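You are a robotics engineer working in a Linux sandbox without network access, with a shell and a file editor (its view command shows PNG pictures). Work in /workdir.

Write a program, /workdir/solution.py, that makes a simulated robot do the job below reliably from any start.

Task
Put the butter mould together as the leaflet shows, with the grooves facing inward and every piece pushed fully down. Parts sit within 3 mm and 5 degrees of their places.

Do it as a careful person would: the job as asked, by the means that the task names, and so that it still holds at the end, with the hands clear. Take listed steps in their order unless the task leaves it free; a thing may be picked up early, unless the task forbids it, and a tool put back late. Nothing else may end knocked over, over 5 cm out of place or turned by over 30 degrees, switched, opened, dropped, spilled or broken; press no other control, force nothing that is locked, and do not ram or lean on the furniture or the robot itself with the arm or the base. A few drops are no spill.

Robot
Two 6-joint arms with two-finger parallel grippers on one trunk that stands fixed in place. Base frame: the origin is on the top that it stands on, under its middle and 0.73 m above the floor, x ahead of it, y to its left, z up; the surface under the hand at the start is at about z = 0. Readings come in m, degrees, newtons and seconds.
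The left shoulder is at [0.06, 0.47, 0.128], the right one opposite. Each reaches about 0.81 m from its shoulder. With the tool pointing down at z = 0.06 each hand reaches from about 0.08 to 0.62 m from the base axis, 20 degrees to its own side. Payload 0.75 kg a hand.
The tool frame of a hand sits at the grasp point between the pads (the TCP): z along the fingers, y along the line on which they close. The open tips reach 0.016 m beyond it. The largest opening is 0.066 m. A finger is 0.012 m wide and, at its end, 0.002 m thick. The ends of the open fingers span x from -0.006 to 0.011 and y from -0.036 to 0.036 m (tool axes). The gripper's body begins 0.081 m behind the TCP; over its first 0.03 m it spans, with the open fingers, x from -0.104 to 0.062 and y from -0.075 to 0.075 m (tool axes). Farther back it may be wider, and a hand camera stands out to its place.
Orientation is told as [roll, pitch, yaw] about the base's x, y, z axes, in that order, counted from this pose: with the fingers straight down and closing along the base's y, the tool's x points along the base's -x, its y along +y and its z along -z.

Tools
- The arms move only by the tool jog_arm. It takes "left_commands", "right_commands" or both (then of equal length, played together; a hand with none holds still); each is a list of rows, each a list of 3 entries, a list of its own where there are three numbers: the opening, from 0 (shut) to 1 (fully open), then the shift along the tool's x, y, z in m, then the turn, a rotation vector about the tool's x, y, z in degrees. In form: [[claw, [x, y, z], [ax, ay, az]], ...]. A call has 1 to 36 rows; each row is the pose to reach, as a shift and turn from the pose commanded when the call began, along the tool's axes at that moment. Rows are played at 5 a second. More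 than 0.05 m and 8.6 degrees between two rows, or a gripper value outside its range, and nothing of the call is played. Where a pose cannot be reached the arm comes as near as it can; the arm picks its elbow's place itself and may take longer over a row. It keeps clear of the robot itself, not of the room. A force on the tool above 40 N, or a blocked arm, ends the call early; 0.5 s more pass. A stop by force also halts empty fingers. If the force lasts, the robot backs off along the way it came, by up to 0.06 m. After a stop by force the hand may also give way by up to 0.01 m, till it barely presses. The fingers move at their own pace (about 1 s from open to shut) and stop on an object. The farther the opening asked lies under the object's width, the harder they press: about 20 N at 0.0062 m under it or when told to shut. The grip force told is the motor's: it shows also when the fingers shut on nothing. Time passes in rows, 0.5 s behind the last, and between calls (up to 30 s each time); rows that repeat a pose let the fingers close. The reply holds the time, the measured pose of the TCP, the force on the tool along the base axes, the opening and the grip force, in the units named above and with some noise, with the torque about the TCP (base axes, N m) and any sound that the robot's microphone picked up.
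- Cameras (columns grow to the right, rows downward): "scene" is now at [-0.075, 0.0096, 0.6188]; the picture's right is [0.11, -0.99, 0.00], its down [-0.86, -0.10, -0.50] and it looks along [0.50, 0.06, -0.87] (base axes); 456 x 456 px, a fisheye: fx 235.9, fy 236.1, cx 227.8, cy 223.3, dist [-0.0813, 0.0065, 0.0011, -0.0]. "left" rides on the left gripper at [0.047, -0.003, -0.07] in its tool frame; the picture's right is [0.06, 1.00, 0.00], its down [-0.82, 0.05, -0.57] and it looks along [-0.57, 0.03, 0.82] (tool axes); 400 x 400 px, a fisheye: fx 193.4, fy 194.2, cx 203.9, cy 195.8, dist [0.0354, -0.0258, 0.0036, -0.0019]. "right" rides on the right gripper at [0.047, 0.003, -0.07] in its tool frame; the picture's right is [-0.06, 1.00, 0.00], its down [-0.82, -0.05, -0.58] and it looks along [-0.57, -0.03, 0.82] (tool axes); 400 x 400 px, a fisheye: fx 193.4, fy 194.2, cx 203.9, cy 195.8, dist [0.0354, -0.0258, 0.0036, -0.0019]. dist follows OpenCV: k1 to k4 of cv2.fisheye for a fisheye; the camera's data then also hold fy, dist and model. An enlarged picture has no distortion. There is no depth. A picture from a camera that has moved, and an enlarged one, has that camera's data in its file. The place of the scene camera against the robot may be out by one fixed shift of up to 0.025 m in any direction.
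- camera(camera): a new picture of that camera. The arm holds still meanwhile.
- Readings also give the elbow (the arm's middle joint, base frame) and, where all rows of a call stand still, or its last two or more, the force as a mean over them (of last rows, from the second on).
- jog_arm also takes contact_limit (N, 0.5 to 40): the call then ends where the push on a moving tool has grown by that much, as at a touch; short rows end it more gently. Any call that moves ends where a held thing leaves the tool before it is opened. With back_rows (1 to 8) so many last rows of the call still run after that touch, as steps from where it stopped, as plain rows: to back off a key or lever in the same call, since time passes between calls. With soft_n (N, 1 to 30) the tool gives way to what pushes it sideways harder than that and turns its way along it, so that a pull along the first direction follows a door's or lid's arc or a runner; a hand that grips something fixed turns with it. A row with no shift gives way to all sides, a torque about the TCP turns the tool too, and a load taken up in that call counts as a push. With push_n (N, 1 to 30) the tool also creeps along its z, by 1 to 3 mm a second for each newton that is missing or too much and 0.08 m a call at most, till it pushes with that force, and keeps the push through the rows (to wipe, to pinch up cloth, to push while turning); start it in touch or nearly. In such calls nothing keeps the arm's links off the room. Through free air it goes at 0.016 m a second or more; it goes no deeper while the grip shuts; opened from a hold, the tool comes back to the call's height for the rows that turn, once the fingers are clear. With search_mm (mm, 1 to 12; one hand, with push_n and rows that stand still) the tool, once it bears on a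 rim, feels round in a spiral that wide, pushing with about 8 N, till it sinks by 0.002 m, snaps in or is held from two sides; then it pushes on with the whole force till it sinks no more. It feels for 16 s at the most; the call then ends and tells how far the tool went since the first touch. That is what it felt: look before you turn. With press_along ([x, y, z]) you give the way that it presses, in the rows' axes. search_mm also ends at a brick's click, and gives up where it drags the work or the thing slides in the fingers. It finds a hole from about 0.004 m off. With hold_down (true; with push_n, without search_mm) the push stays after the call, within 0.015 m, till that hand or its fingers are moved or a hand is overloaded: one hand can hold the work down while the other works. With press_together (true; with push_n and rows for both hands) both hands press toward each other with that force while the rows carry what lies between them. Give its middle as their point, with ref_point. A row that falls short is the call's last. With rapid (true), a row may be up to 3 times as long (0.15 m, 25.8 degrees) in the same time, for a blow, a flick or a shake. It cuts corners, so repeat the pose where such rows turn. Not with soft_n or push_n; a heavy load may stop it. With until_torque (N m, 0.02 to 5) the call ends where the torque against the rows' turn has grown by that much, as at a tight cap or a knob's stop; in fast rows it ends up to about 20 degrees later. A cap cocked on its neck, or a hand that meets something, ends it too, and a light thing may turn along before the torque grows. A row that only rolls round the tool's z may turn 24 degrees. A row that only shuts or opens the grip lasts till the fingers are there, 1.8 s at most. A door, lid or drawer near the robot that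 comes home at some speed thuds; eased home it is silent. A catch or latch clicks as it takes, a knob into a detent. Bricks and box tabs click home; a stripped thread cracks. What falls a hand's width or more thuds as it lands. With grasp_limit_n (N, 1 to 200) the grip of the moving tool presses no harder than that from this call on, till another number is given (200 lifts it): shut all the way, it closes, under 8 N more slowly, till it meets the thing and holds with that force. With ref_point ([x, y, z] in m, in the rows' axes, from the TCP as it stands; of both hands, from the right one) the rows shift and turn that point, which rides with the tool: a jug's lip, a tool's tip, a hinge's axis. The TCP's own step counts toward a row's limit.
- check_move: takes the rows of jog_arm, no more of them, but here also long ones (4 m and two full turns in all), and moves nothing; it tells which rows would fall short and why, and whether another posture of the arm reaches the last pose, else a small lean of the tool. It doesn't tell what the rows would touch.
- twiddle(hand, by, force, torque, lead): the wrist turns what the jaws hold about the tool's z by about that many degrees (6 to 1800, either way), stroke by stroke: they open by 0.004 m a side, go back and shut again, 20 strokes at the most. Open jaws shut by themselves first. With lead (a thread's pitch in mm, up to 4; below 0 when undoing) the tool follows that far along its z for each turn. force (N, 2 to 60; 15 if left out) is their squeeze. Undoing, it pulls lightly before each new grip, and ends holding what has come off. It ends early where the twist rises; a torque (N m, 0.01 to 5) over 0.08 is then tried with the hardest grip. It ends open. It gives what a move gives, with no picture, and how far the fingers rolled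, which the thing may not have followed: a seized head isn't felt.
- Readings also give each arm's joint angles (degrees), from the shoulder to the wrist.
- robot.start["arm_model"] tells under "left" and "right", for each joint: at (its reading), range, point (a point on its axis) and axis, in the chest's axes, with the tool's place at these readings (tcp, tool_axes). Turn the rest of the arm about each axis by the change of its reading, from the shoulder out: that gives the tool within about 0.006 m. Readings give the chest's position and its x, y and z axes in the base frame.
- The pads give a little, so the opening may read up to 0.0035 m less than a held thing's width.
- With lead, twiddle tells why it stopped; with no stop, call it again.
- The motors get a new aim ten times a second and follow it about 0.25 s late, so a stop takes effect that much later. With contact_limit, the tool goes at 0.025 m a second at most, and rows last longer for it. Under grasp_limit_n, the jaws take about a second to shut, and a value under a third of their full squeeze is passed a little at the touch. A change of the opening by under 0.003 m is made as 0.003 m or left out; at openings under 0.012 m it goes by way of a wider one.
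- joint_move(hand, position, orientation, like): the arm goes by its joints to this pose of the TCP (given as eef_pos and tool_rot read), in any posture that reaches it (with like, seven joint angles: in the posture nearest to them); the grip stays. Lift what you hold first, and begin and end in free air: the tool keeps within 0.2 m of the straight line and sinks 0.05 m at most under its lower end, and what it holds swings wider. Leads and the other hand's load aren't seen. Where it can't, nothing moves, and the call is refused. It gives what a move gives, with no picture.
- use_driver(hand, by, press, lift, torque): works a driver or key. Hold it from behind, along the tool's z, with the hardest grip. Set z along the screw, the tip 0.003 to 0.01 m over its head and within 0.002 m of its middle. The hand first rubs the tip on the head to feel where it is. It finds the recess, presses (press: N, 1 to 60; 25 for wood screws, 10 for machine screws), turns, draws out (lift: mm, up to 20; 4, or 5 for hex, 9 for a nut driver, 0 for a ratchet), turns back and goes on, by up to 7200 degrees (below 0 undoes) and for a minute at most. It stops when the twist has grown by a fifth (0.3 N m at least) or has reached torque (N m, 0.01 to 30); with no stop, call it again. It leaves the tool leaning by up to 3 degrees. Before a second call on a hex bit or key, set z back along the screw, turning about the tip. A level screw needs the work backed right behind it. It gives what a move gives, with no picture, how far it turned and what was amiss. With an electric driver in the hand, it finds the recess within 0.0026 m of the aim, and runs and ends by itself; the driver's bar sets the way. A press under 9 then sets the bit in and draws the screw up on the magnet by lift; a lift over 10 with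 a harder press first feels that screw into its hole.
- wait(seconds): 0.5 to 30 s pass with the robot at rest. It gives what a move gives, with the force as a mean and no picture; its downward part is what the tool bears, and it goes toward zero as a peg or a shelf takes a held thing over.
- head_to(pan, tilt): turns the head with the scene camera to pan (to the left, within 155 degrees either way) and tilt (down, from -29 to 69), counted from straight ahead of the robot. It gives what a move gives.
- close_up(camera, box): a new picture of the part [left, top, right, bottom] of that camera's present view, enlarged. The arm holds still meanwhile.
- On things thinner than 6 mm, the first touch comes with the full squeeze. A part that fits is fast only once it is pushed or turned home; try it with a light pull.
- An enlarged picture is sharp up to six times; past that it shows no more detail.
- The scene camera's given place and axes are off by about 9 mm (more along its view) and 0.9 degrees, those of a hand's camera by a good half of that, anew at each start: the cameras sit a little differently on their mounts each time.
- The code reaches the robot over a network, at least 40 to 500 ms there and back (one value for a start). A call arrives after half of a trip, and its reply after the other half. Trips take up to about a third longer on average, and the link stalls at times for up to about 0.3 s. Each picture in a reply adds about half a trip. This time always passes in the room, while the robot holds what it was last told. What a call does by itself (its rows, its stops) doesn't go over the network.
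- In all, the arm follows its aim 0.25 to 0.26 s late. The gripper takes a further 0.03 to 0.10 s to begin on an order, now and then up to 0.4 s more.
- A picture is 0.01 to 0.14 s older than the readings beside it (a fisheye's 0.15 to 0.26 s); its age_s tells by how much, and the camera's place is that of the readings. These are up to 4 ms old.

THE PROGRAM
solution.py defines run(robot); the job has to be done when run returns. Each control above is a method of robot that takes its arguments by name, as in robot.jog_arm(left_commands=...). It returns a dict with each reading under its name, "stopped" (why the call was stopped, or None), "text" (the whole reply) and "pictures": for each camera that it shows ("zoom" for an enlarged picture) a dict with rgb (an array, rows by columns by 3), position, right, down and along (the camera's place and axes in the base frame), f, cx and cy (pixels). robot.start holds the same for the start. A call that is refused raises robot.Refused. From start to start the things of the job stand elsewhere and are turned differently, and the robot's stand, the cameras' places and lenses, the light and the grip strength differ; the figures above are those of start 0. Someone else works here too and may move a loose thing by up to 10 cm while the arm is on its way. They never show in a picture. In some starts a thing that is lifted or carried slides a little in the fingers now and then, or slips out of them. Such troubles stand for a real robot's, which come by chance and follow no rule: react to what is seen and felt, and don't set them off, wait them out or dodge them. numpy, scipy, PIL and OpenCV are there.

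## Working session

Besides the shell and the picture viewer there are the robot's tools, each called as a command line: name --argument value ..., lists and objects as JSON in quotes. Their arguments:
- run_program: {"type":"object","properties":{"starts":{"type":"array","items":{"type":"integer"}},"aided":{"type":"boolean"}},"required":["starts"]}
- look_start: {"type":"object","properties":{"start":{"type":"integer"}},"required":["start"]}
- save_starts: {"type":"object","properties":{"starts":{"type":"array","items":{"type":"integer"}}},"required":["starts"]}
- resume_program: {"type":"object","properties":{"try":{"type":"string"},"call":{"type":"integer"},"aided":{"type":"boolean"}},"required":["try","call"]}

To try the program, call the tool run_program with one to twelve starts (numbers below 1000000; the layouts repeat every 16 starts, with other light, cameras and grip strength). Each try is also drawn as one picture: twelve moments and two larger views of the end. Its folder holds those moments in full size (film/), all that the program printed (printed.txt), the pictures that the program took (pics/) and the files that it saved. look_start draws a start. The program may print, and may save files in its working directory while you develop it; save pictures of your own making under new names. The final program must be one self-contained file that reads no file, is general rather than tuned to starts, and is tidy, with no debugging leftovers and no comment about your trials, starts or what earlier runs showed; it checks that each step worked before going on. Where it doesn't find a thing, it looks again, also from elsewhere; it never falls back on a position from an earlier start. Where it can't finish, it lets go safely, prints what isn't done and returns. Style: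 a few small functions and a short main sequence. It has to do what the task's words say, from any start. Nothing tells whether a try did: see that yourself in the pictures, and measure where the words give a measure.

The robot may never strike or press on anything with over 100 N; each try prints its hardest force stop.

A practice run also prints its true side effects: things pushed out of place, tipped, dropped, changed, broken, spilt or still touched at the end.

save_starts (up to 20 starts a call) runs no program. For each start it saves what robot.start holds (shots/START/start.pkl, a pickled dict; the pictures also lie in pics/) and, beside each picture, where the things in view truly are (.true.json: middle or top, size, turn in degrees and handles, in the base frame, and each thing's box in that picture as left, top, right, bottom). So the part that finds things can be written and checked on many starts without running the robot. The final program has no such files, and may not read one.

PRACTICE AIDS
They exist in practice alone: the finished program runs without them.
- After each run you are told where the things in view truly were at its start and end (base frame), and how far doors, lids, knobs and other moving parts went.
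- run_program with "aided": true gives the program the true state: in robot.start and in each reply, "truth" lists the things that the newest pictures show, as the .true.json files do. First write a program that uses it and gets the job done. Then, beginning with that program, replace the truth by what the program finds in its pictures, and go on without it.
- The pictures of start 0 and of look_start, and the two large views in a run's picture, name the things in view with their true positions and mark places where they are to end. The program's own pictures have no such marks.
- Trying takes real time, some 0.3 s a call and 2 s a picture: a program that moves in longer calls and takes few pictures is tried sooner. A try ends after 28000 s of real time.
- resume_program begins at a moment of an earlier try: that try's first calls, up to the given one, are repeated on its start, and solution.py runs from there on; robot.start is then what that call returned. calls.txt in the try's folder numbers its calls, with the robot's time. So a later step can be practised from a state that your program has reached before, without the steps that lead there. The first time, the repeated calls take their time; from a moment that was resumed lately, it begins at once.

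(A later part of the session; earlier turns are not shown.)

run_program --starts '[10,11,12,1]'

```text
start 10: the program ran to its end; ended at 179 s after 213 calls; force stops 0; side effects: bm side0 is still touched; picture: runs/013_start10/film.png
truly, at the start (base frame, m): mould base middle [0.236, 0.034, 0.017], turned 37.0 degrees; long mould board middle [0.406, 0.369, 0.036], turned -88.0 degrees; end board middle [0.469, 0.311, 0.032], turned -88.0 degrees; mould yoke middle [0.246, -0.196, 0.026], turned -83.0 degrees; long mould board middle [0.346, 0.366, 0.036], turned -88.0 degrees; end board middle [0.464, 0.431, 0.032], turned -88.0 degrees; mould yoke middle [0.444, 0.035, 0.026], turned 155.0 degrees; butter presser middle [0.535, -0.281, 0.025], turned -92.0 degrees; draining rack middle [0.406, 0.369, 0.008], turned -88.0 degrees; leaflet middle [0.625, 0.042, 0.133], turned -91.0 degrees
truly, at the end (base frame, m): mould base middle [0.236, 0.034, 0.017], turned 37.0 degrees; long mould board middle [0.254, 0.007, 0.07], turned -143.0 degrees; end board middle [0.459, 0.313, 0.032], turned -87.0 degrees; mould yoke middle [0.246, -0.196, 0.026], turned -83.0 degrees; long mould board middle [0.215, 0.062, 0.05], turned 38.0 degrees; end board middle [0.453, 0.432, 0.032], turned -87.0 degrees; mould yoke middle [0.444, 0.035, 0.026], turned 155.0 degrees; butter presser middle [0.535, -0.281, 0.025], turned -92.0 degrees; leaflet middle [0.625, 0.042, 0.133], turned -91.0 degrees; draining rack middle [0.396, 0.37, 0.008], turned -87.0 degrees
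 [-0.48 -0.04  3.09 -0.54  0.17 -0.07] 1.99
   arrive 1 [ 0.83 -0.47  2.39 -0.19 -0.21  0.  ] 1.87
   arrive 2 [-0.38  0.02  0.75  0.03 -0.02 -0.09] 0.71
    look 160: left b 103/0.63 l 50/0.98 l 191/0.88 | right b 340/0.92 l 163/0.51 | scene b 520/0.85 l 271/0.94 l 248/0.81
  hover [-0.3   0.06 -3.19 -0.66 -0.15 -0.02] [0.3  0.09 3.53]
   arrive 0 [-0.04  0.21 -3.9   0.51  0.15  0.11] 2.16
   arrive 1 [ 0.09 -0.63  2.58 -0.17 -0.43  0.08] 1.76
   arrive 2 [ 0.76  0.04  2.05 -0.46  0.17 -0.09] 1.41
   arrive 3 [-0.43  0.42  0.67 -0.14 -0.15  0.21] 1.31
    look 173: left b 140/0.51 l 53/0.91 l 190/0.94 | right b 451/0.94 l 161/0.59 | scene b 518/0.85 l 271/0.94 l 247/0.76
  hover [ 1.67 -0.61  2.13  0.59 -0.31 -0.51] [1.74 1.53 2.74]
   arrive 0 [ 0.69 -0.38 -0.33  0.02 -0.1   0.05] 1.42
   arrive 1 [-0.92  0.19 -2.21  0.19  0.31 -0.03] 1.76
   arrive 2 [ 0.17  0.18 -0.36  0.    0.19 -0.34] 1.27
    look 184: left b 93/0.62 l 49/0.98 l 190/0.90 | right b 341/0.91 l 162/0.62 | scene b 522/0.84 l 271/0.93 l 247/0.81
  hover [-0.6  -0.69 -2.97 -0.66 -0.23  0.17] [0.62 0.99 3.46]
   arrive 0 [ 0.02  0.5  -1.41  0.21 -0.11  0.08] 1.02
   arrive 1 [-0.06 -0.56 -0.65 -0.13  0.13  0.08] 0.96
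    look 193: left b 104/0.82 l 51/0.92 l 189/0.72 | right b 450/0.95 l 157/0.64 | scene b 520/0.87 l 271/0.94 l 247/0.82
  hover [0.67 0.15 2.06 0.49 0.37 0.03] [0.67 0.2  2.78]
   arrive 0 [ 0.11 -0.3   4.92 -0.23 -0.08 -0.02] 2.55
   arrive 1 [ 0.03  0.3  -0.05 -0.15 -0.03  0.04] 0.3
    look 202: left b 119/0.67 l 47/0.96 l 190/0.88 | right b 342/0.92 l 162/0.54 | scene b 517/0.86 l 271/0.94 l 248/0.75
  hover [-0.47  0.34 -3.15  0.86  0.08  0.02] [0.47 0.38 3.4 ]
   arrive 0 [-0.    0.09 -0.57  0.11  0.08 -0.09] 0.58
    look 209: left b 101/0.86 l 50/1.00 l 191/0.86 | right b 343/0.93 l 166/0.52 | scene b 484/0.88 l 271/0.93 l 247/0.82
  hover [ 0.43 -1.97 -3.84 -1.5  -0.13  0.15] [0.45 2.25 4.24]
   arrive 0 [-0.17  0.14 -3.19  0.35  0.07  0.13] 1.76
   arrive 1 [ 0.23 -0.28  0.08 -0.04  0.04 -0.08] 0.85
Traceback (most recent call last):
  File "solution.py", line 1108, in run
    _run(rb)
    ~~~~^^^^
  File "solution.py", line 1070, in run
    install(bench, parts)
    ~~~~~~~^^^^^^^^^^^^^^
  File "solution.py", line 1058, in install
    insert(bench, arm, pose)
    ~~~~~~^^^^^^^^^^^^^^^^^^
  File "solution.py", line 1032, in insert
    raise Trouble(f'the {part.name} does not go in')
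<run_path>.Trouble: the long board does not go in

real 202 s, cpu 14 s, calls 214

start 11: the program ran to its end; ended at 119 s after 143 calls; force stops 0; side effects: bm side1 is still touched; picture: runs/013_start11/film.png
truly, at the start (base frame, m): mould base middle [0.253, 0.053, 0.017], turned -16.0 degrees; long mould board middle [0.318, 0.38, 0.036], turned -60.0 degrees; end board middle [0.4, 0.358, 0.032], turned -60.0 degrees; mould yoke middle [0.13, -0.118, 0.026], turned -48.0 degrees; long mould board middle [0.266, 0.35, 0.036], turned -60.0 degrees; end board middle [0.34, 0.462, 0.032], turned -60.0 degrees; mould yoke middle [0.369, -0.144, 0.026], turned -153.0 degrees; butter presser middle [0.351, -0.281, 0.025], turned -11.0 degrees; draining rack middle [0.318, 0.38, 0.008], turned -60.0 degrees; leaflet middle [0.618, 0.142, 0.133], turned -97.0 degrees
truly, at the end (base frame, m): mould base middle [0.252, 0.053, 0.017], turned -16.0 degrees; long mould board middle [0.315, 0.379, 0.036], turned -60.0 degrees; end board middle [0.397, 0.357, 0.032], turned -60.0 degrees; mould yoke middle [0.13, -0.118, 0.026], turned -48.0 degrees; long mould board middle [0.261, 0.086, 0.067], turned -16.0 degrees; end board middle [0.337, 0.461, 0.032], turned -60.0 degrees; mould yoke middle [0.369, -0.144, 0.026], turned -153.0 degrees; butter presser middle [0.351, -0.281, 0.025], turned -11.0 degrees; draining rack middle [0.315, 0.379, 0.008], turned -60.0 degrees; leaflet middle [0.618, 0.142, 0.133], turned -97.0 degrees
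44  0.58  0.09  0.2 ] [4.08 2.8  3.66]
   arrive 0 [ 0.15  0.59  0.6  -0.11  0.04  0.63] 2.62
   arrive 1 [-0.31 -0.73 -0.27  0.01  0.13  0.03] 1.43
   arrive 2 [ 0.17  0.18 -0.27  0.11  0.12 -0.07] 0.7
    look 90: left b 155/0.96 l 126/0.92 | right b 771/0.84 l 331/0.52 | scene b 740/0.78 l 238/0.94
  hover [-0.63  0.71 -1.37  0.21  0.26 -0.22] [0.66 1.1  1.85]
   arrive 0 [-0.55  0.31 -0.61  0.14  0.01 -0.22] 1.14
   arrive 1 [ 0.26 -0.58  0.86 -0.09 -0.17  0.19] 1.47
   arrive 2 [-0.08  0.21 -0.23 -0.04  0.14  0.09] 0.45
    look 101: left b 158/0.99 l 126/0.90 | right b 784/0.85 l 328/0.44 | scene b 739/0.78 l 238/0.93
  hover [-0.21  0.35 -1.57  0.04 -0.17 -0.04] [0.22 0.42 1.87]
  down [ 0.08  0.03  5.37 -0.14 -0.38 -0.06] [0.5, -0.8, 4.1]
  down [-0.21 -0.13  3.77 -0.24 -0.39 -0.16] [-1.5, 2.6, 18.3]
    look 108: left b 140/0.94 l 126/0.98 | right b 685/0.78 l 270/0.43 | scene b 726/0.71 l 194/0.91
  seat [ 3.31  0.11  4.4   0.81 -2.48 -0.11] [3.41 0.34 8.91]
    look 114: left b 146/0.99 l 127/0.94 | right b 707/0.81 l 284/0.48 | scene b 731/0.77 l 232/0.89
  hover [-2.03 -0.14 -6.48 -0.32 -2.15 -0.09] [ 2.11  0.3  10.34]
   arrive 0 [ 0.26 -0.5   0.73 -0.09 -0.27 -0.17] 1.17
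   arrive 1 [ 0.11  0.3  -0.26 -0.03  0.12  0.14] 0.83
    look 123: left b 153/1.00 l 127/0.95 | right b 764/0.85 l 329/0.37 | scene b 753/0.76 l 239/0.94
  hover [ 0.72  1.4  -2.2   0.71  0.04  0.2 ] [0.75 1.75 2.35]
   arrive 0 [ 0.34 -0.51 -1.05  0.24  0.13 -0.06] 0.7
    look 130: left b 157/0.99 l 127/0.96 | right b 727/0.80 l 330/0.49 | scene b 752/0.74 l 240/0.95
  hover [ 0.87  0.41 -2.27  0.37 -0.2  -0.17] [0.89 0.71 2.67]
   arrive 0 [ 0.03  1.21 -2.11 -0.02  0.17 -0.13] 2.26
   arrive 1 [-0.07 -1.21  2.78  0.01 -0.25  0.07] 2.08
   arrive 2 [ 0.08  0.1   0.78  0.04 -0.05  0.07] 0.47
    look 141: left b 163/1.00 l 127/0.98 | right b 784/0.84 l 327/0.40 | scene b 753/0.74 l 242/0.92
  hover [-1.21 -0.2   1.22  0.04  0.22 -0.1 ] [1.22 0.37 1.62]
   arrive 0 [-0.16 -0.15 -0.1  -0.05 -0.07 -0.1 ] 0.62
Traceback (most recent call last):
  File "solution.py", line 1108, in run
    _run(rb)
    ~~~~^^^^
  File "solution.py", line 1070, in run
    install(bench, parts)
    ~~~~~~~^^^^^^^^^^^^^^
  File "solution.py", line 1058, in install
    insert(bench, arm, pose)
    ~~~~~~^^^^^^^^^^^^^^^^^^
  File "solution.py", line 1032, in insert
    raise Trouble(f'the {part.name} does not go in')
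<run_path>.Trouble: the long board does not go in

real 138 s, cpu 11 s, calls 144

start 12: the program ran to its end; ended at 59 s after 41 calls; force stops 0; side effects: none; picture: runs/013_start12/film.png
truly, at the start (base frame, m): mould base middle [0.216, 0.031, 0.017], turned -14.0 degrees; long mould board middle [0.309, 0.344, 0.036], turned -76.0 degrees; end board middle [0.381, 0.3, 0.032], turned -76.0 degrees; mould yoke middle [0.234, -0.121, 0.026], turned 88.0 degrees; long mould board middle [0.25, 0.329, 0.036], turned -76.0 degrees; end board middle [0.352, 0.416, 0.032], turned -76.0 degrees; mould yoke middle [0.194, -0.279, 0.026], turned -12.0 degrees; butter presser middle [0.515, -0.224, 0.025], turned -64.0 degrees; leaflet middle [0.552, 0.127, 0.133], turned -89.0 degrees; draining rack middle [0.309, 0.344, 0.008], turned -76.0 degrees
truly, at the end (base frame, m): mould base middle [0.216, 0.031, 0.017], turned -14.0 degrees; long mould board middle [0.305, 0.344, 0.036], turned -76.0 degrees; end board middle [0.378, 0.3, 0.032], turned -76.0 degrees; mould yoke middle [0.234, -0.121, 0.026], turned 88.0 degrees; long mould board middle [0.219, 0.35, 0.046], turned -76.0 degrees; end board middle [0.349, 0.416, 0.032], turned -76.0 degrees; mould yoke middle [0.194, -0.279, 0.026], turned -12.0 degrees; butter presser middle [0.515, -0.224, 0.025], turned -64.0 degrees; draining rack middle [0.305, 0.344, 0.008], turned -76.0 degrees; leaflet middle [0.552, 0.127, 0.133], turned -89.0 degrees
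calibrate 0.8525 [-10.99   8.27   4.15  -0.93   1.24   1.62]
calibrate 0.7563025210084033 [-12.68   0.04  21.01   2.19   3.34  -2.01]
long board left 0.12 tilt 0 [0.23 0.07 0.02]
    look 29: left r 223/0.90 l 138/0.94 l 88/0.97 e 59/0.86 e 22/1.00
  pick 0.9420289855072463 [ 1.16  4.32 18.11 -0.09  0.53  0.08]
   arrive 0 [ 0.34 -0.05  0.84 -0.26 -0.25 -0.11] 0.68
    look 33: left r 168/0.88 l 145/0.93 l 83/0.98 e 29/0.79 e 18/1.00
  pick 0.9310344827586207 [-0.21 -0.81  0.05 -0.3  -0.22 -0.07]
    look 36: left r 123/0.93 l 128/0.96 l 37/0.84
  at grasp [-1.18 -1.27 -0.81 -0.41 -0.29  0.1 ]
  closed 0.0132 26.6 [-2.08 -0.88 -1.4  -0.26 -0.05  0.11]
  lifted 1.0 [-1.99 -1.95 -0.9   2.18  0.12  0.21]
  [stopped] 41 stopped (left hand): the held thing left the tool; the commanded pose is now the measured one time_s: 58.8
left_eef_pos: [0.2141, 0.3606, 0.1366]
left_tool_rot: [-0.6, -1.5, 103.0]
left_force: [0.1, 0.8, 1.5]
left_wrist_torque: [0.01, 0.11, 0.04]
left_opening: 0.0
left_grip_force: 20.8
left_jo
Traceback (most recent call last):
  File "solution.py", line 1108, in run
    _run(rb)
    ~~~~^^^^
  File "solution.py", line 1070, in run
    install(bench, parts)
    ~~~~~~~^^^^^^^^^^^^^^
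  File "solution.py", line 1058, in install
    insert(bench, arm, pose)
    ~~~~~~^^^^^^^^^^^^^^^^^^
  File "solution.py", line 1001, in insert
    travel(bench, arm, arm.joints(tool_for(arm, shift(z=rise + 22 * MM) @ seat)))
    ~~~~~~^^^^^^^^^^^^^^^^^^^^^^^^^^^^^^^^^^^^^^^^^^^^^^^^^^^^^^^^^^^^^^^^^^^^^^^
  File "solution.py", line 847, in travel
    arm.swing(q)
    ~~~~~~~~~^^^
  File "solution.py", line 523, in swing
    self.command(q - self.droop + lag)
    ~~~~~~~~~~~~^^^^^^^^^^^^^^^^^^^^^^
  File "solution.py", line 517, in command
    self.finish(reply)
    ~~~~~~~~~~~^^^^^^^
  File "solution.py", line 503, in finish
    raise Trouble(f'{self.name} arm stopped: {reply["stopped"]}')
<run_path>.Trouble: left arm stopped: stopped (left hand): the held thing left the tool; the commanded pose is now the measured one

real 53 s, cpu 6 s, calls 42

start 1: the program ran to its end; ended at 340 s after 407 calls; force stops 1, the hardest at 43 N; side effects: bm yoke0 is still touched; picture: runs/013_start1/film.png
truly, at the start (base frame, m): mould base middle [0.264, 0.068, 0.017], turned -89.0 degrees; long mould board middle [0.334, 0.365, 0.036], turned -64.0 degrees; end board middle [0.414, 0.337, 0.032], turned -64.0 degrees; mould yoke middle [0.425, -0.076, 0.026], turned 62.0 degrees; long mould board middle [0.28, 0.338, 0.036], turned -64.0 degrees; end board middle [0.362, 0.445, 0.032], turned -64.0 degrees; mould yoke middle [0.19, -0.112, 0.026], turned -92.0 degrees; butter presser middle [0.302, -0.224, 0.025], turned 41.0 degrees; draining rack middle [0.334, 0.364, 0.008], turned -64.0 degrees; leaflet middle [0.605, 0.038, 0.133], turned -92.0 degrees
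truly, at the end (base frame, m): mould base middle [0.264, 0.068, 0.017], turned -89.0 degrees; long mould board middle [0.298, 0.07, 0.05], turned -89.0 degrees; end board middle [0.265, 0.008, 0.054], turned 2.0 degrees; mould yoke middle [0.427, -0.072, 0.026], turned 62.0 degrees; long mould board middle [0.229, 0.067, 0.05], turned 91.0 degrees; end board middle [0.263, 0.128, 0.054], turned 2.0 degrees; mould yoke middle [0.19, -0.112, 0.026], turned -92.0 degrees; butter presser middle [0.302, -0.224, 0.025], turned 41.0 degrees; leaflet middle [0.605, 0.038, 0.133], turned -92.0 degrees; draining rack middle [0.319, 0.362, 0.008], turned -62.0 degrees
l 78/0.77 l 170/0.91 y 60/0.67 e 73/0.99 | right b 285/0.90 r 354/0.51 l 190/0.87 l 175/0.89 e 78/0.97 | scene b 339/0.89 r 31/0.23 l 143/0.95 l 21/0.95 e 74/1.00
    look 381: left b 143/0.99 l 63/0.92 l 170/0.90 y 60/0.72 e 75/0.97 | right b 284/0.90 r 362/0.52 l 192/0.93 l 178/0.88 e 79/0.97 | scene b 337/0.91 r 35/0.26 l 141/0.95 l 23/0.96 e 75/1.00
  released [-0.78  0.02  0.   -0.   -0.   -0.36]
yoke right 0.42 tilt 0 [ 0.26 -0.02  0.05]
    look 387: right b 31/0.35 y 112/0.52
  pick 0.5178571428571429 [ 0.23 -6.1  12.98 -2.53  0.   -0.67]
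   arrive 0 [ 1.78  5.61 10.83  1.72 -0.96  0.27] 8.38
   arrive 1 [ 0.34  2.98 11.1   0.94 -0.5   0.09] 7.72
   arrive 2 [ 0.89  3.87 11.19  1.18 -0.94  0.28] 8.02
   arrive 3 [ 1.07  3.86 11.1   1.2  -1.15  0.18] 7.99
   arrive 4 [ 1.27  4.05 10.93  1.46 -1.06  0.17] 7.96
   arrive 5 [ 0.81  2.15 11.49  0.9  -0.83  0.29] 7.88
    look 401: right b 38/0.47 y 111/0.50
  pick 0.4954954954954955 [ 1.26 -2.74 12.95 -0.94 -2.56  0.12]
   arrive 0 [ 3.65  1.7  11.22  1.49 -1.01 -0.42] 8.1
   arrive 1 [ 4.29  3.32 10.48  1.37 -1.28 -0.12] 8.02
  [stopped] 407 stopped (right hand): the force on the tool passed its limit at 43 N (the readings are from after the stop); the commanded pose is now the measured one time_s: 339.9
left_eef_pos: [0.279, 0.5045, 0.2375]
left_tool_rot: [0.1, -2.9, 3.0]
left_force: [0.3, -0.1, 0.1]
left_wrist_torque: [0.01, 0.01, -0.05]
left_opening: 0.0227
left_grip_force: 0.1
left_j
Traceback (most recent call last):
  File "solution.py", line 1108, in run
    _run(rb)
    ~~~~^^^^
  File "solution.py", line 1070, in run
    install(bench, parts)
    ~~~~~~~^^^^^^^^^^^^^^
  File "solution.py", line 1056, in install
    pick(bench, arm, part, grasp)
    ~~~~^^^^^^^^^^^^^^^^^^^^^^^^^
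  File "solution.py", line 968, in pick
    arm.arrive(above, lambda: norm(step_between(above, arm.hand.pose) / spread(1.5, 1.2)))
    ~~~~~~~~~~^^^^^^^^^^^^^^^^^^^^^^^^^^^^^^^^^^^^^^^^^^^^^^^^^^^^^^^^^^^^^^^^^^^^^^^^^^^^
  File "solution.py", line 553, in arrive
    self.command(aim)
    ~~~~~~~~~~~~^^^^^
  File "solution.py", line 517, in command
    self.finish(reply)
    ~~~~~~~~~~~^^^^^^^
  File "solution.py", line 503, in finish
    raise Trouble(f'{self.name} arm stopped: {reply["stopped"]}')
<run_path>.Trouble: right arm stopped: stopped (right hand): the force on the tool passed its limit at 43 N (the readings are from after the stop); the commanded pose is now the measured one

real 379 s, cpu 26 s, calls 408
```

```bash
cd /workdir/runs; grep -v arrive 013_start1/printed.txt | cut -c1-170 | head -120; ls 013_start1 | head -70 | tr '\n' ' '
```

```text
calibrate 0.7581888246628131 [-15.89 -14.08  -1.46   2.47   0.88  -2.82]
calibrate 0.902706656912948 [-31.49 -14.55   2.5    2.61   1.98  -4.54]
long board left 0.12 tilt 0 [0.23 0.06 0.02]
    look 29: left r 195/0.81 l 248/0.84 l 72/0.97 e 51/0.88 e 15/1.00
  pick 0.8387096774193549 [-9.67  1.6  14.3   0.34 -0.51 -0.24]
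    look 33: left r 165/0.84 l 141/0.94 l 73/0.99 e 18/0.89 e 17/1.00
  pick 0.9432624113475178 [-0.13 -0.4  -0.09 -0.14 -0.37  0.31]
    look 36: left r 125/0.91 l 129/0.97 l 34/0.97
  at grasp [-0.8  -0.69  0.9  -0.35 -0.22  0.39]
  closed 0.0131 33.1 [-1.28 -0.36  0.43 -0.21 -0.04  0.29]
  lifted 0.992 [-1.71 -2.96  1.1   2.92  0.3  -0.1 ]
    look 49: left b 238/0.94 l 128/0.91 | right b 858/0.72 l 299/0.47 | scene b 534/0.81 l 239/0.74
  hover [ -0.76 -15.8   15.55  -0.84   0.87   0.05] [ 0.78 15.88 17.21]
    look 62: left b 176/0.99 l 128/0.93 | right b 783/0.84 l 386/0.55 | scene b 308/0.88 l 242/0.93
  hover [-0.29  0.68  0.64 -1.45 -0.18  0.22] [0.32 1.08 1.13]
    look 71: left b 172/1.00 l 128/0.95 | right b 783/0.93 l 389/0.93 | scene b 333/0.83 l 243/0.77
  hover [ 1.07  0.83 -1.43  0.79 -0.21  0.04] [1.08 0.9  1.9 ]
    look 80: left b 174/0.99 l 128/0.95 | right b 833/0.92 l 387/0.88 | scene b 329/0.83 l 240/0.78
  hover [-0.13 -0.11  0.04  0.01 -0.05 -0.24] [0.16 0.52 0.13]
  down [ 0.07  0.27  6.02  0.01  0.05 -0.24] [0.6, -0.3, 2.1]
  down [-0.23  0.28 -0.16  0.01  0.15 -0.14] [1.9, -0.6, 11.0]
    look 87: left b 153/0.95 l 130/0.94 | right b 759/0.86 l 297/0.87 | scene b 295/0.95 l 199/0.85
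  seat [-0.27  0.37  0.22 -0.33 -0.02 -0.48] [0.33 1.22 0.29]
    look 94: left b 221/1.00 l 142/0.96 p 59/0.56 y 133/0.79 | right b 756/0.88 r 156/0.83 l 322/0.89 | scene b 396/0.83 r 18/0.67 l 231/0.60 y 9/1.00
    look 99: left b 219/0.99 l 142/0.96 p 46/0.54 y 128/0.80 | right b 759/0.88 r 157/0.80 l 321/0.96 | scene b 399/0.84 r 21/0.62 l 191/0.74 y 8/1.00
  released [-0.56 -0.38 -0.    0.    0.   -0.2 ]
long board left 0.14 tilt 0 [0.3  0.06 0.02]
    look 105: left r 275/0.83 l 261/0.85 e 30/0.93 e 64/0.91
  pick 0.8467432950191571 [-9.5   1.5  13.03  0.43 -0.36 -0.43]
    look 109: left r 234/0.77 l 148/0.95 e 70/0.94
  pick 0.9459459459459459 [ 0.17 -0.22 -0.08 -0.13  0.11  0.26]
    look 112: left r 166/0.80 l 132/0.97 e 32/1.00
  at grasp [-0.5  -1.61  0.44 -0.01  0.12  0.28]
  closed 0.0131 32.5 [-0.3  -2.    0.53  0.09 -0.07  0.29]
  lifted 0.9603174603174603 [-3.47 -1.58  1.13  1.65  0.32 -0.23]
    look 123: left b 80/0.88 l 112/0.92 l 127/0.91 | right b 666/0.93 l 33/0.91 l 244/0.95 | scene b 627/0.78 l 249/0.96 l 387/0.92
  hover [ 5.62  4.09 17.69 -1.51  0.27 -0.27] [ 5.65  4.58 18.36]
    look 134: left b 76/0.97 l 60/0.90 l 128/0.84 | right b 492/0.83 l 45/0.69 l 265/0.33 | scene b 482/0.76 l 249/0.96 l 387/0.88
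  hover [-0.7   0.58 -1.67  0.19  1.06  0.79] [0.83 1.99 3.57]
    look 143: left b 73/0.97 l 63/0.92 l 128/0.91 | right b 587/0.82 l 40/0.78 l 258/0.36 | scene b 474/0.74 l 249/0.96 l 387/0.94
  hover [ 0.46 -0.68 -0.3   0.16 -0.23 -0.37] [0.51 1.34 0.72]
    look 154: left b 73/0.99 l 62/0.92 l 128/0.91 | right b 534/0.81 l 40/0.85 l 258/0.37 | scene b 472/0.74 l 249/0.96 l 390/0.93
  hover [ 0.32 -0.67 -0.46 -0.2  -0.28 -0.1 ] [0.33 0.85 0.99]
    look 165: left b 76/0.91 l 63/0.94 l 132/0.92 | right b 478/0.77 l 61/0.89 l 264/0.58 | scene b 469/0.74 l 249/0.96 l 355/0.94
  hover [ 1.16 -0.62 -5.7  -0.55 -1.11 -0.21] [1.2  0.99 7.74]
    look 176: left b 78/0.95 l 64/0.94 l 132/0.93 | right b 497/0.81 l 42/0.81 l 268/0.31 | scene b 478/0.75 l 249/0.96 l 387/0.93
  hover [-0.72 -0.42 -0.55 -0.03  0.39  0.45] [0.79 1.22 1.25]
    look 185: left b 78/0.95 l 69/0.94 l 132/0.92 | right b 588/0.79 l 40/0.82 l 264/0.44 | scene b 484/0.75 l 249/0.96 l 388/0.91
  hover [ 0.35 -0.21  0.45 -0.02  0.41  0.25] [0.38 0.65 1.19]
  down [1.54 0.13 6.57 0.08 0.21 0.24] [1.2, -1.3, 3.3]
  down [ 2.47  0.91  3.01  0.38 -0.29  0.24] [2.3, -2.1, 12.9]
    look 192: left b 79/0.96 l 54/0.85 l 130/0.96 | right b 338/0.88 l 83/0.72 l 207/0.31 | scene b 483/0.73 l 249/0.96 l 339/0.97
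  seat [ 3.7   0.74  4.44  0.96 -2.27 -0.14] [3.79 1.03 8.59]
    look 198: left b 75/0.99 l 56/0.95 l 130/0.95 | right b 481/0.70 l 44/0.75 l 264/0.60 | scene b 479/0.73 l 249/0.96 l 401/0.96
  hover [-1.28 -0.95 -4.04 -0.45 -1.3  -0.13] [1.33 1.18 6.42]
    look 209: left b 76/0.96 l 54/0.96 l 131/0.92 | right b 485/0.66 l 41/0.85 l 265/0.64 | scene b 474/0.73 l 249/0.96 l 389/0.86
  hover [-0.55 -0.24 -1.97 -0.44  0.16  0.25] [0.58 0.69 2.3 ]
  down [-0.25 -0.14  5.46 -0.33  0.06  0.34] [1.5, 0.0, 1.8]
  down [ 0.25 -0.06  0.52 -0.34 -0.04  0.33] [1.0, -2.4, 11.8]
    look 216: left b 74/0.93 l 34/0.91 l 131/0.92 | right b 407/0.78 l 81/0.84 l 217/0.45 | scene b 485/0.73 l 249/0.97 l 306/0.89
  seat [ 0.07 -0.76 -0.35 -1.03  0.43  0.53] [0.15 1.69 1.24]
    look 223: left b 103/0.89 r 212/0.43 l 66/0.95 l 138/0.98 | right b 406/0.81 r 124/0.69 l 158/0.74 l 243/0.87 y 46/1.00 | scene b 465/0.86 r 99/0.81 l 249/0.96 l 300/
    look 228: left b 102/0.92 r 216/0.44 l 68/0.87 l 140/0.98 | right b 405/0.91 r 125/0.78 l 166/0.90 l 243/0.95 y 49/0.98 | scene b 480/0.85 r 99/0.81 l 249/0.96 l 302/
  released [ 0.29 -1.1   0.   -0.   -0.01  0.1 ]
end board left 0.11 tilt 0 [0.26 0.12 0.03]
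    look 234: left r 315/0.64 e 81/0.91
  pick 0.9135802469135802 [-3.28 -0.23 14.5  -0.67  0.95  0.12]
    look 238: left r 281/0.75 e 79/0.75
  pick 0.7468354430379747 [ 1.5  -3.14  1.78  1.34  0.07  0.04]
    look 243: left r 185/0.85 e 79/0.86
  at grasp [-1.41  0.41 -1.95 -0.08  0.11  0.03]
  closed 0.0088 32.5 [-1.31  0.31 -2.16 -0.08  0.11  0.03]
  lifted 0.9620253164556962 [ 2.34 -1.42 -3.69  1.39 -0.81 -0.12]
    look 256: left b 336/0.67 l 149/0.76 l 203/0.90 e 79/0.95 | right b 216/0.50 l 225/0.32 l 220/0.36 e 115/0.18 | scene b 406/0.86 l 221/0.98 l 196/0.76 e 46/0.91
  hover [ 2.45 -1.37 18.55 -1.5  -0.91 -0.4 ] [ 2.49  1.58 19.18]
    look 267: left b 266/0.83 l 83/0.88 l 187/0.93 e 79/0.86 | right b 187/0.56 l 179/0.31 l 162/0.58 e 111/0.26 | scene b 428/0.91 l 180/0.98 l 151/0.81 e 26/0.65
  hover [ 2.09 -0.08 -0.48  0.47 -1.05 -0.08] [2.11 0.13 1.09]
    look 274: left b 198/0.85 l 96/0.81 l 190/0.89 e 79/0.84 | right b 209/0.72 l 140/0.72 l 160/0.60 e 122/0.40 | scene b 399/0.91 l 208/0.97 l 135/0.90 e 36/0.78
  hover [-5.95  0.22 -3.54  0.3   3.4  -0.13] [6.02 0.29 5.43]
    look 281: left b 241/0.91 l 75/0.77 l 189/0.92 e 79/0.87 | right b 187/0.95 l 154/0.90 l 131/0.95 e 120/0.95 | scene b 402/0.88 l 182/0.97 l 112/0.84 e 32/0.81
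  hover [ 2.58 -0.38  1.07 -0.74 -0.66 -0.5 ] [2.63 0.65 1.49]
    look 288: left b 286/0.94 l 75/0.79 l 122/0.87 e 79/0.92 | right b 187/0.94 l 132/0.94 l 133/0.93 e 120/0.93 | scene b 402/0.92 l 177/0.97 l 108/0.97 e 23/0.65
  hover [-0.2   0.26  0.13 -0.08  0.12  0.15] [0.21 0.34 0.2 ]
  down [-0.94  0.24 43.88 -0.19  0.12  0.21] [0.7, -0.1, 2.8]
  down [-1.02  0.14 31.22 -0.19  0.13  0.17] [0.4, 0.2, 1.5]
  down [-0.81  0.   18.37 -0.1   0.15  0.13] [0.2, -0.4, 2.8]
  down [-1.1  -0.07  6.39 -0.2   0.16  0.1 ] [0.3, -0.8, 2.2]
  down [-0.96 -0.17 -0.24 -0.21  0.07  0.08] [0.8, 0.1, 11.5]
    look 298: left b 138/0.93 l 25/0.76 l 98/0.94 e 72/0.92 | right b 149/0.98 l 101/0.93 l 132/0.95 e 25/0.84 | scene b 349/0.82 l 154/0.98 l 48/0.94
  seat [-1.01  0.08  0.67  1.14  1.34 -0.07] [1.02 0.11 1.51]
    look 305: left b 215/0.87 l 77/0.83 l 110/0.95 e 71/0.90 | right b 151/0.53 r 436/0.84 l 143/0.80 l 148/0.71 e 61/0.84 e 164/0.94 | scene b 368/0.86 r 12/0.08 l 160/0
    look 310: left b 198/0.84 r 4/0.25 l 79/0.78 l 112/0.96 e 69/0.91 | right b 153/0.62 r 437/0.82 l 143/0.87 l 149/0.87 e 60/0.87 e 164/0.95 | scene b 369/0.86 r 10/0.1
  released [-1.24 -0.37  0.   -0.    0.   -0.26]
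end board left 0.28 tilt 0 [0.26 0.   0.03]
    look 316: left r 538/0.81 e 80/0.93
  pick 0.925 [ 0.23  0.19 16.08 -0.29 -0.   -0.71]
    look 320: left r 513/0.80 e 80/0.95
  pick 0.95 [-0.66 -0.04 -0.49  0.08  0.13  0.32]
    look 323: left r 427/0.81 e 79/0.91
  at grasp [-0.44 -0.3  -1.47  0.05  0.29  0.12]
  closed 0.0088 33.0 [-1.27 -0.69 -2.99 -0.18  0.29  0.21]
  lifted 0.9113924050632911 [ 0.09 -1.67 -2.78  1.83 -0.09 -0.07]
    look 336: left b 196/0.93 l 47/0.94 l 176/0.99 e 17/0.94 e 79/0.85 | right b 341/0.80 l 217/0.91 l 187/0.93 e 115/1.00 | scene b 403/0.78 l 248/0.97 l 152/0.98 e 91/0
  hover [ 1.15 -2.77 22.16 -2.21 -0.6   1.32] [ 1.27  3.5  22.67]
    look 351: left b 186/0.98 l 23/0.83 l 171/0.98 e 79/0.89 | right b 390/0.83 l 177/0.88 l 150/0.89 e 113/0.98 | scene b 417/0.84 l 193/0.97 l 152/0.96 e 92/0.97
  hover [-0.31 -1.1   0.73 -0.51  0.4   0.12] [0.32 1.17 0.99]
    look 358: left b 187/0.97 l 23/0.83 l 173/0.97 e 80/0.81 | right b 391/0.85 l 168/0.89 l 152/0.89 e 113/0.97 | scene b 414/0.81 l 168/0.98 l 147/0.96 e 92/0.97
  hover [-0.73 -0.32  0.24 -0.3  -0.01 -0.04] [0.73 0.34 0.27]
  down [-0.64 -0.74 44.89 -0.5  -0.11 -0.05] [1.8, -0.2, 2.4]
  down [-0.91 -0.39 33.05 -0.5  -0.12  0.03] [1.2, -0.4, 2.8]
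  down [-1.29 -0.12 21.   -0.5  -0.11  0.01] [1.5, -1.5, 2.7]
  down [-0.9  -0.08  9.24 -0.5  -0.11 -0.  ] [1.4, -0.2, 2.4]
  down [-1.12 -0.49  0.18 -0.5  -0.1  -0.01] [1.7, -3.0, 12.4]
  down [-0.95 -0.85  0.15 -0.8  -0.21 -0.02] [1.4, -1.5, 13.5]
    look 369: left b 77/1.00 l 25/0.84 l 156/0.97 e 74/0.81 | right b 278/0.94 l 140/0.91 l 144/0.92 e 61/0.90 | scene b 341/0.87 l 138/0.97 l 8/0.75 e 60/1.00
  seat [-0.22  0.15  0.47  0.42 -0.91 -0.31] [0.25 0.32 1.01]
    look 376: left b 144/0.98 l 78/0.77 l 170/0.91 y 60/0.67 e 73/0.99 | right b 285/0.90 r 354/0.51 l 190/0.87 l 175/0.89 e 78/0.97 | scene b 339/0.89 r 31/0.23 l 143/0.
    look 381: left b 143/0.99 l 63/0.92 l 170/0.90 y 60/0.72 e 75/0.97 | right b 284/0.90 r 362/0.52 l 192/0.93 l 178/0.88 e 79/0.97 | scene b 337/0.91 r 35/0.26 l 141/0.
  released [-0.78  0.02  0.   -0.   -0.   -0.36]
yoke right 0.42 tilt 0 [ 0.26 -0.02  0.05]
calls.txt film film.png log.pkl look_029.jpg look_033.jpg look_036.jpg look_049.jpg look_062.jpg look_071.jpg look_080.jpg look_087.jpg look_094.jpg look_099.jpg look_105.jpg look_109.jpg look_112.jpg look_123.jpg look_134.jpg look_143.jpg look_154.jpg look_165.jpg look_176.jpg look_185.jpg look_192.jpg look_198.jpg look_209.jpg look_216.jpg look_223.jpg look_228.jpg look_234.jpg look_238.jpg look_243.jpg look_256.jpg look_267.jpg look_274.jpg look_281.jpg look_288.jpg look_298.jpg look_305.jpg look_310.jpg look_316.jpg look_320.jpg look_323.jpg look_336.jpg look_351.jpg look_358.jpg look_369.jpg look_376.jpg look_381.jpg look_387.jpg look_401.jpg pics printed.txt solution.py 
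```

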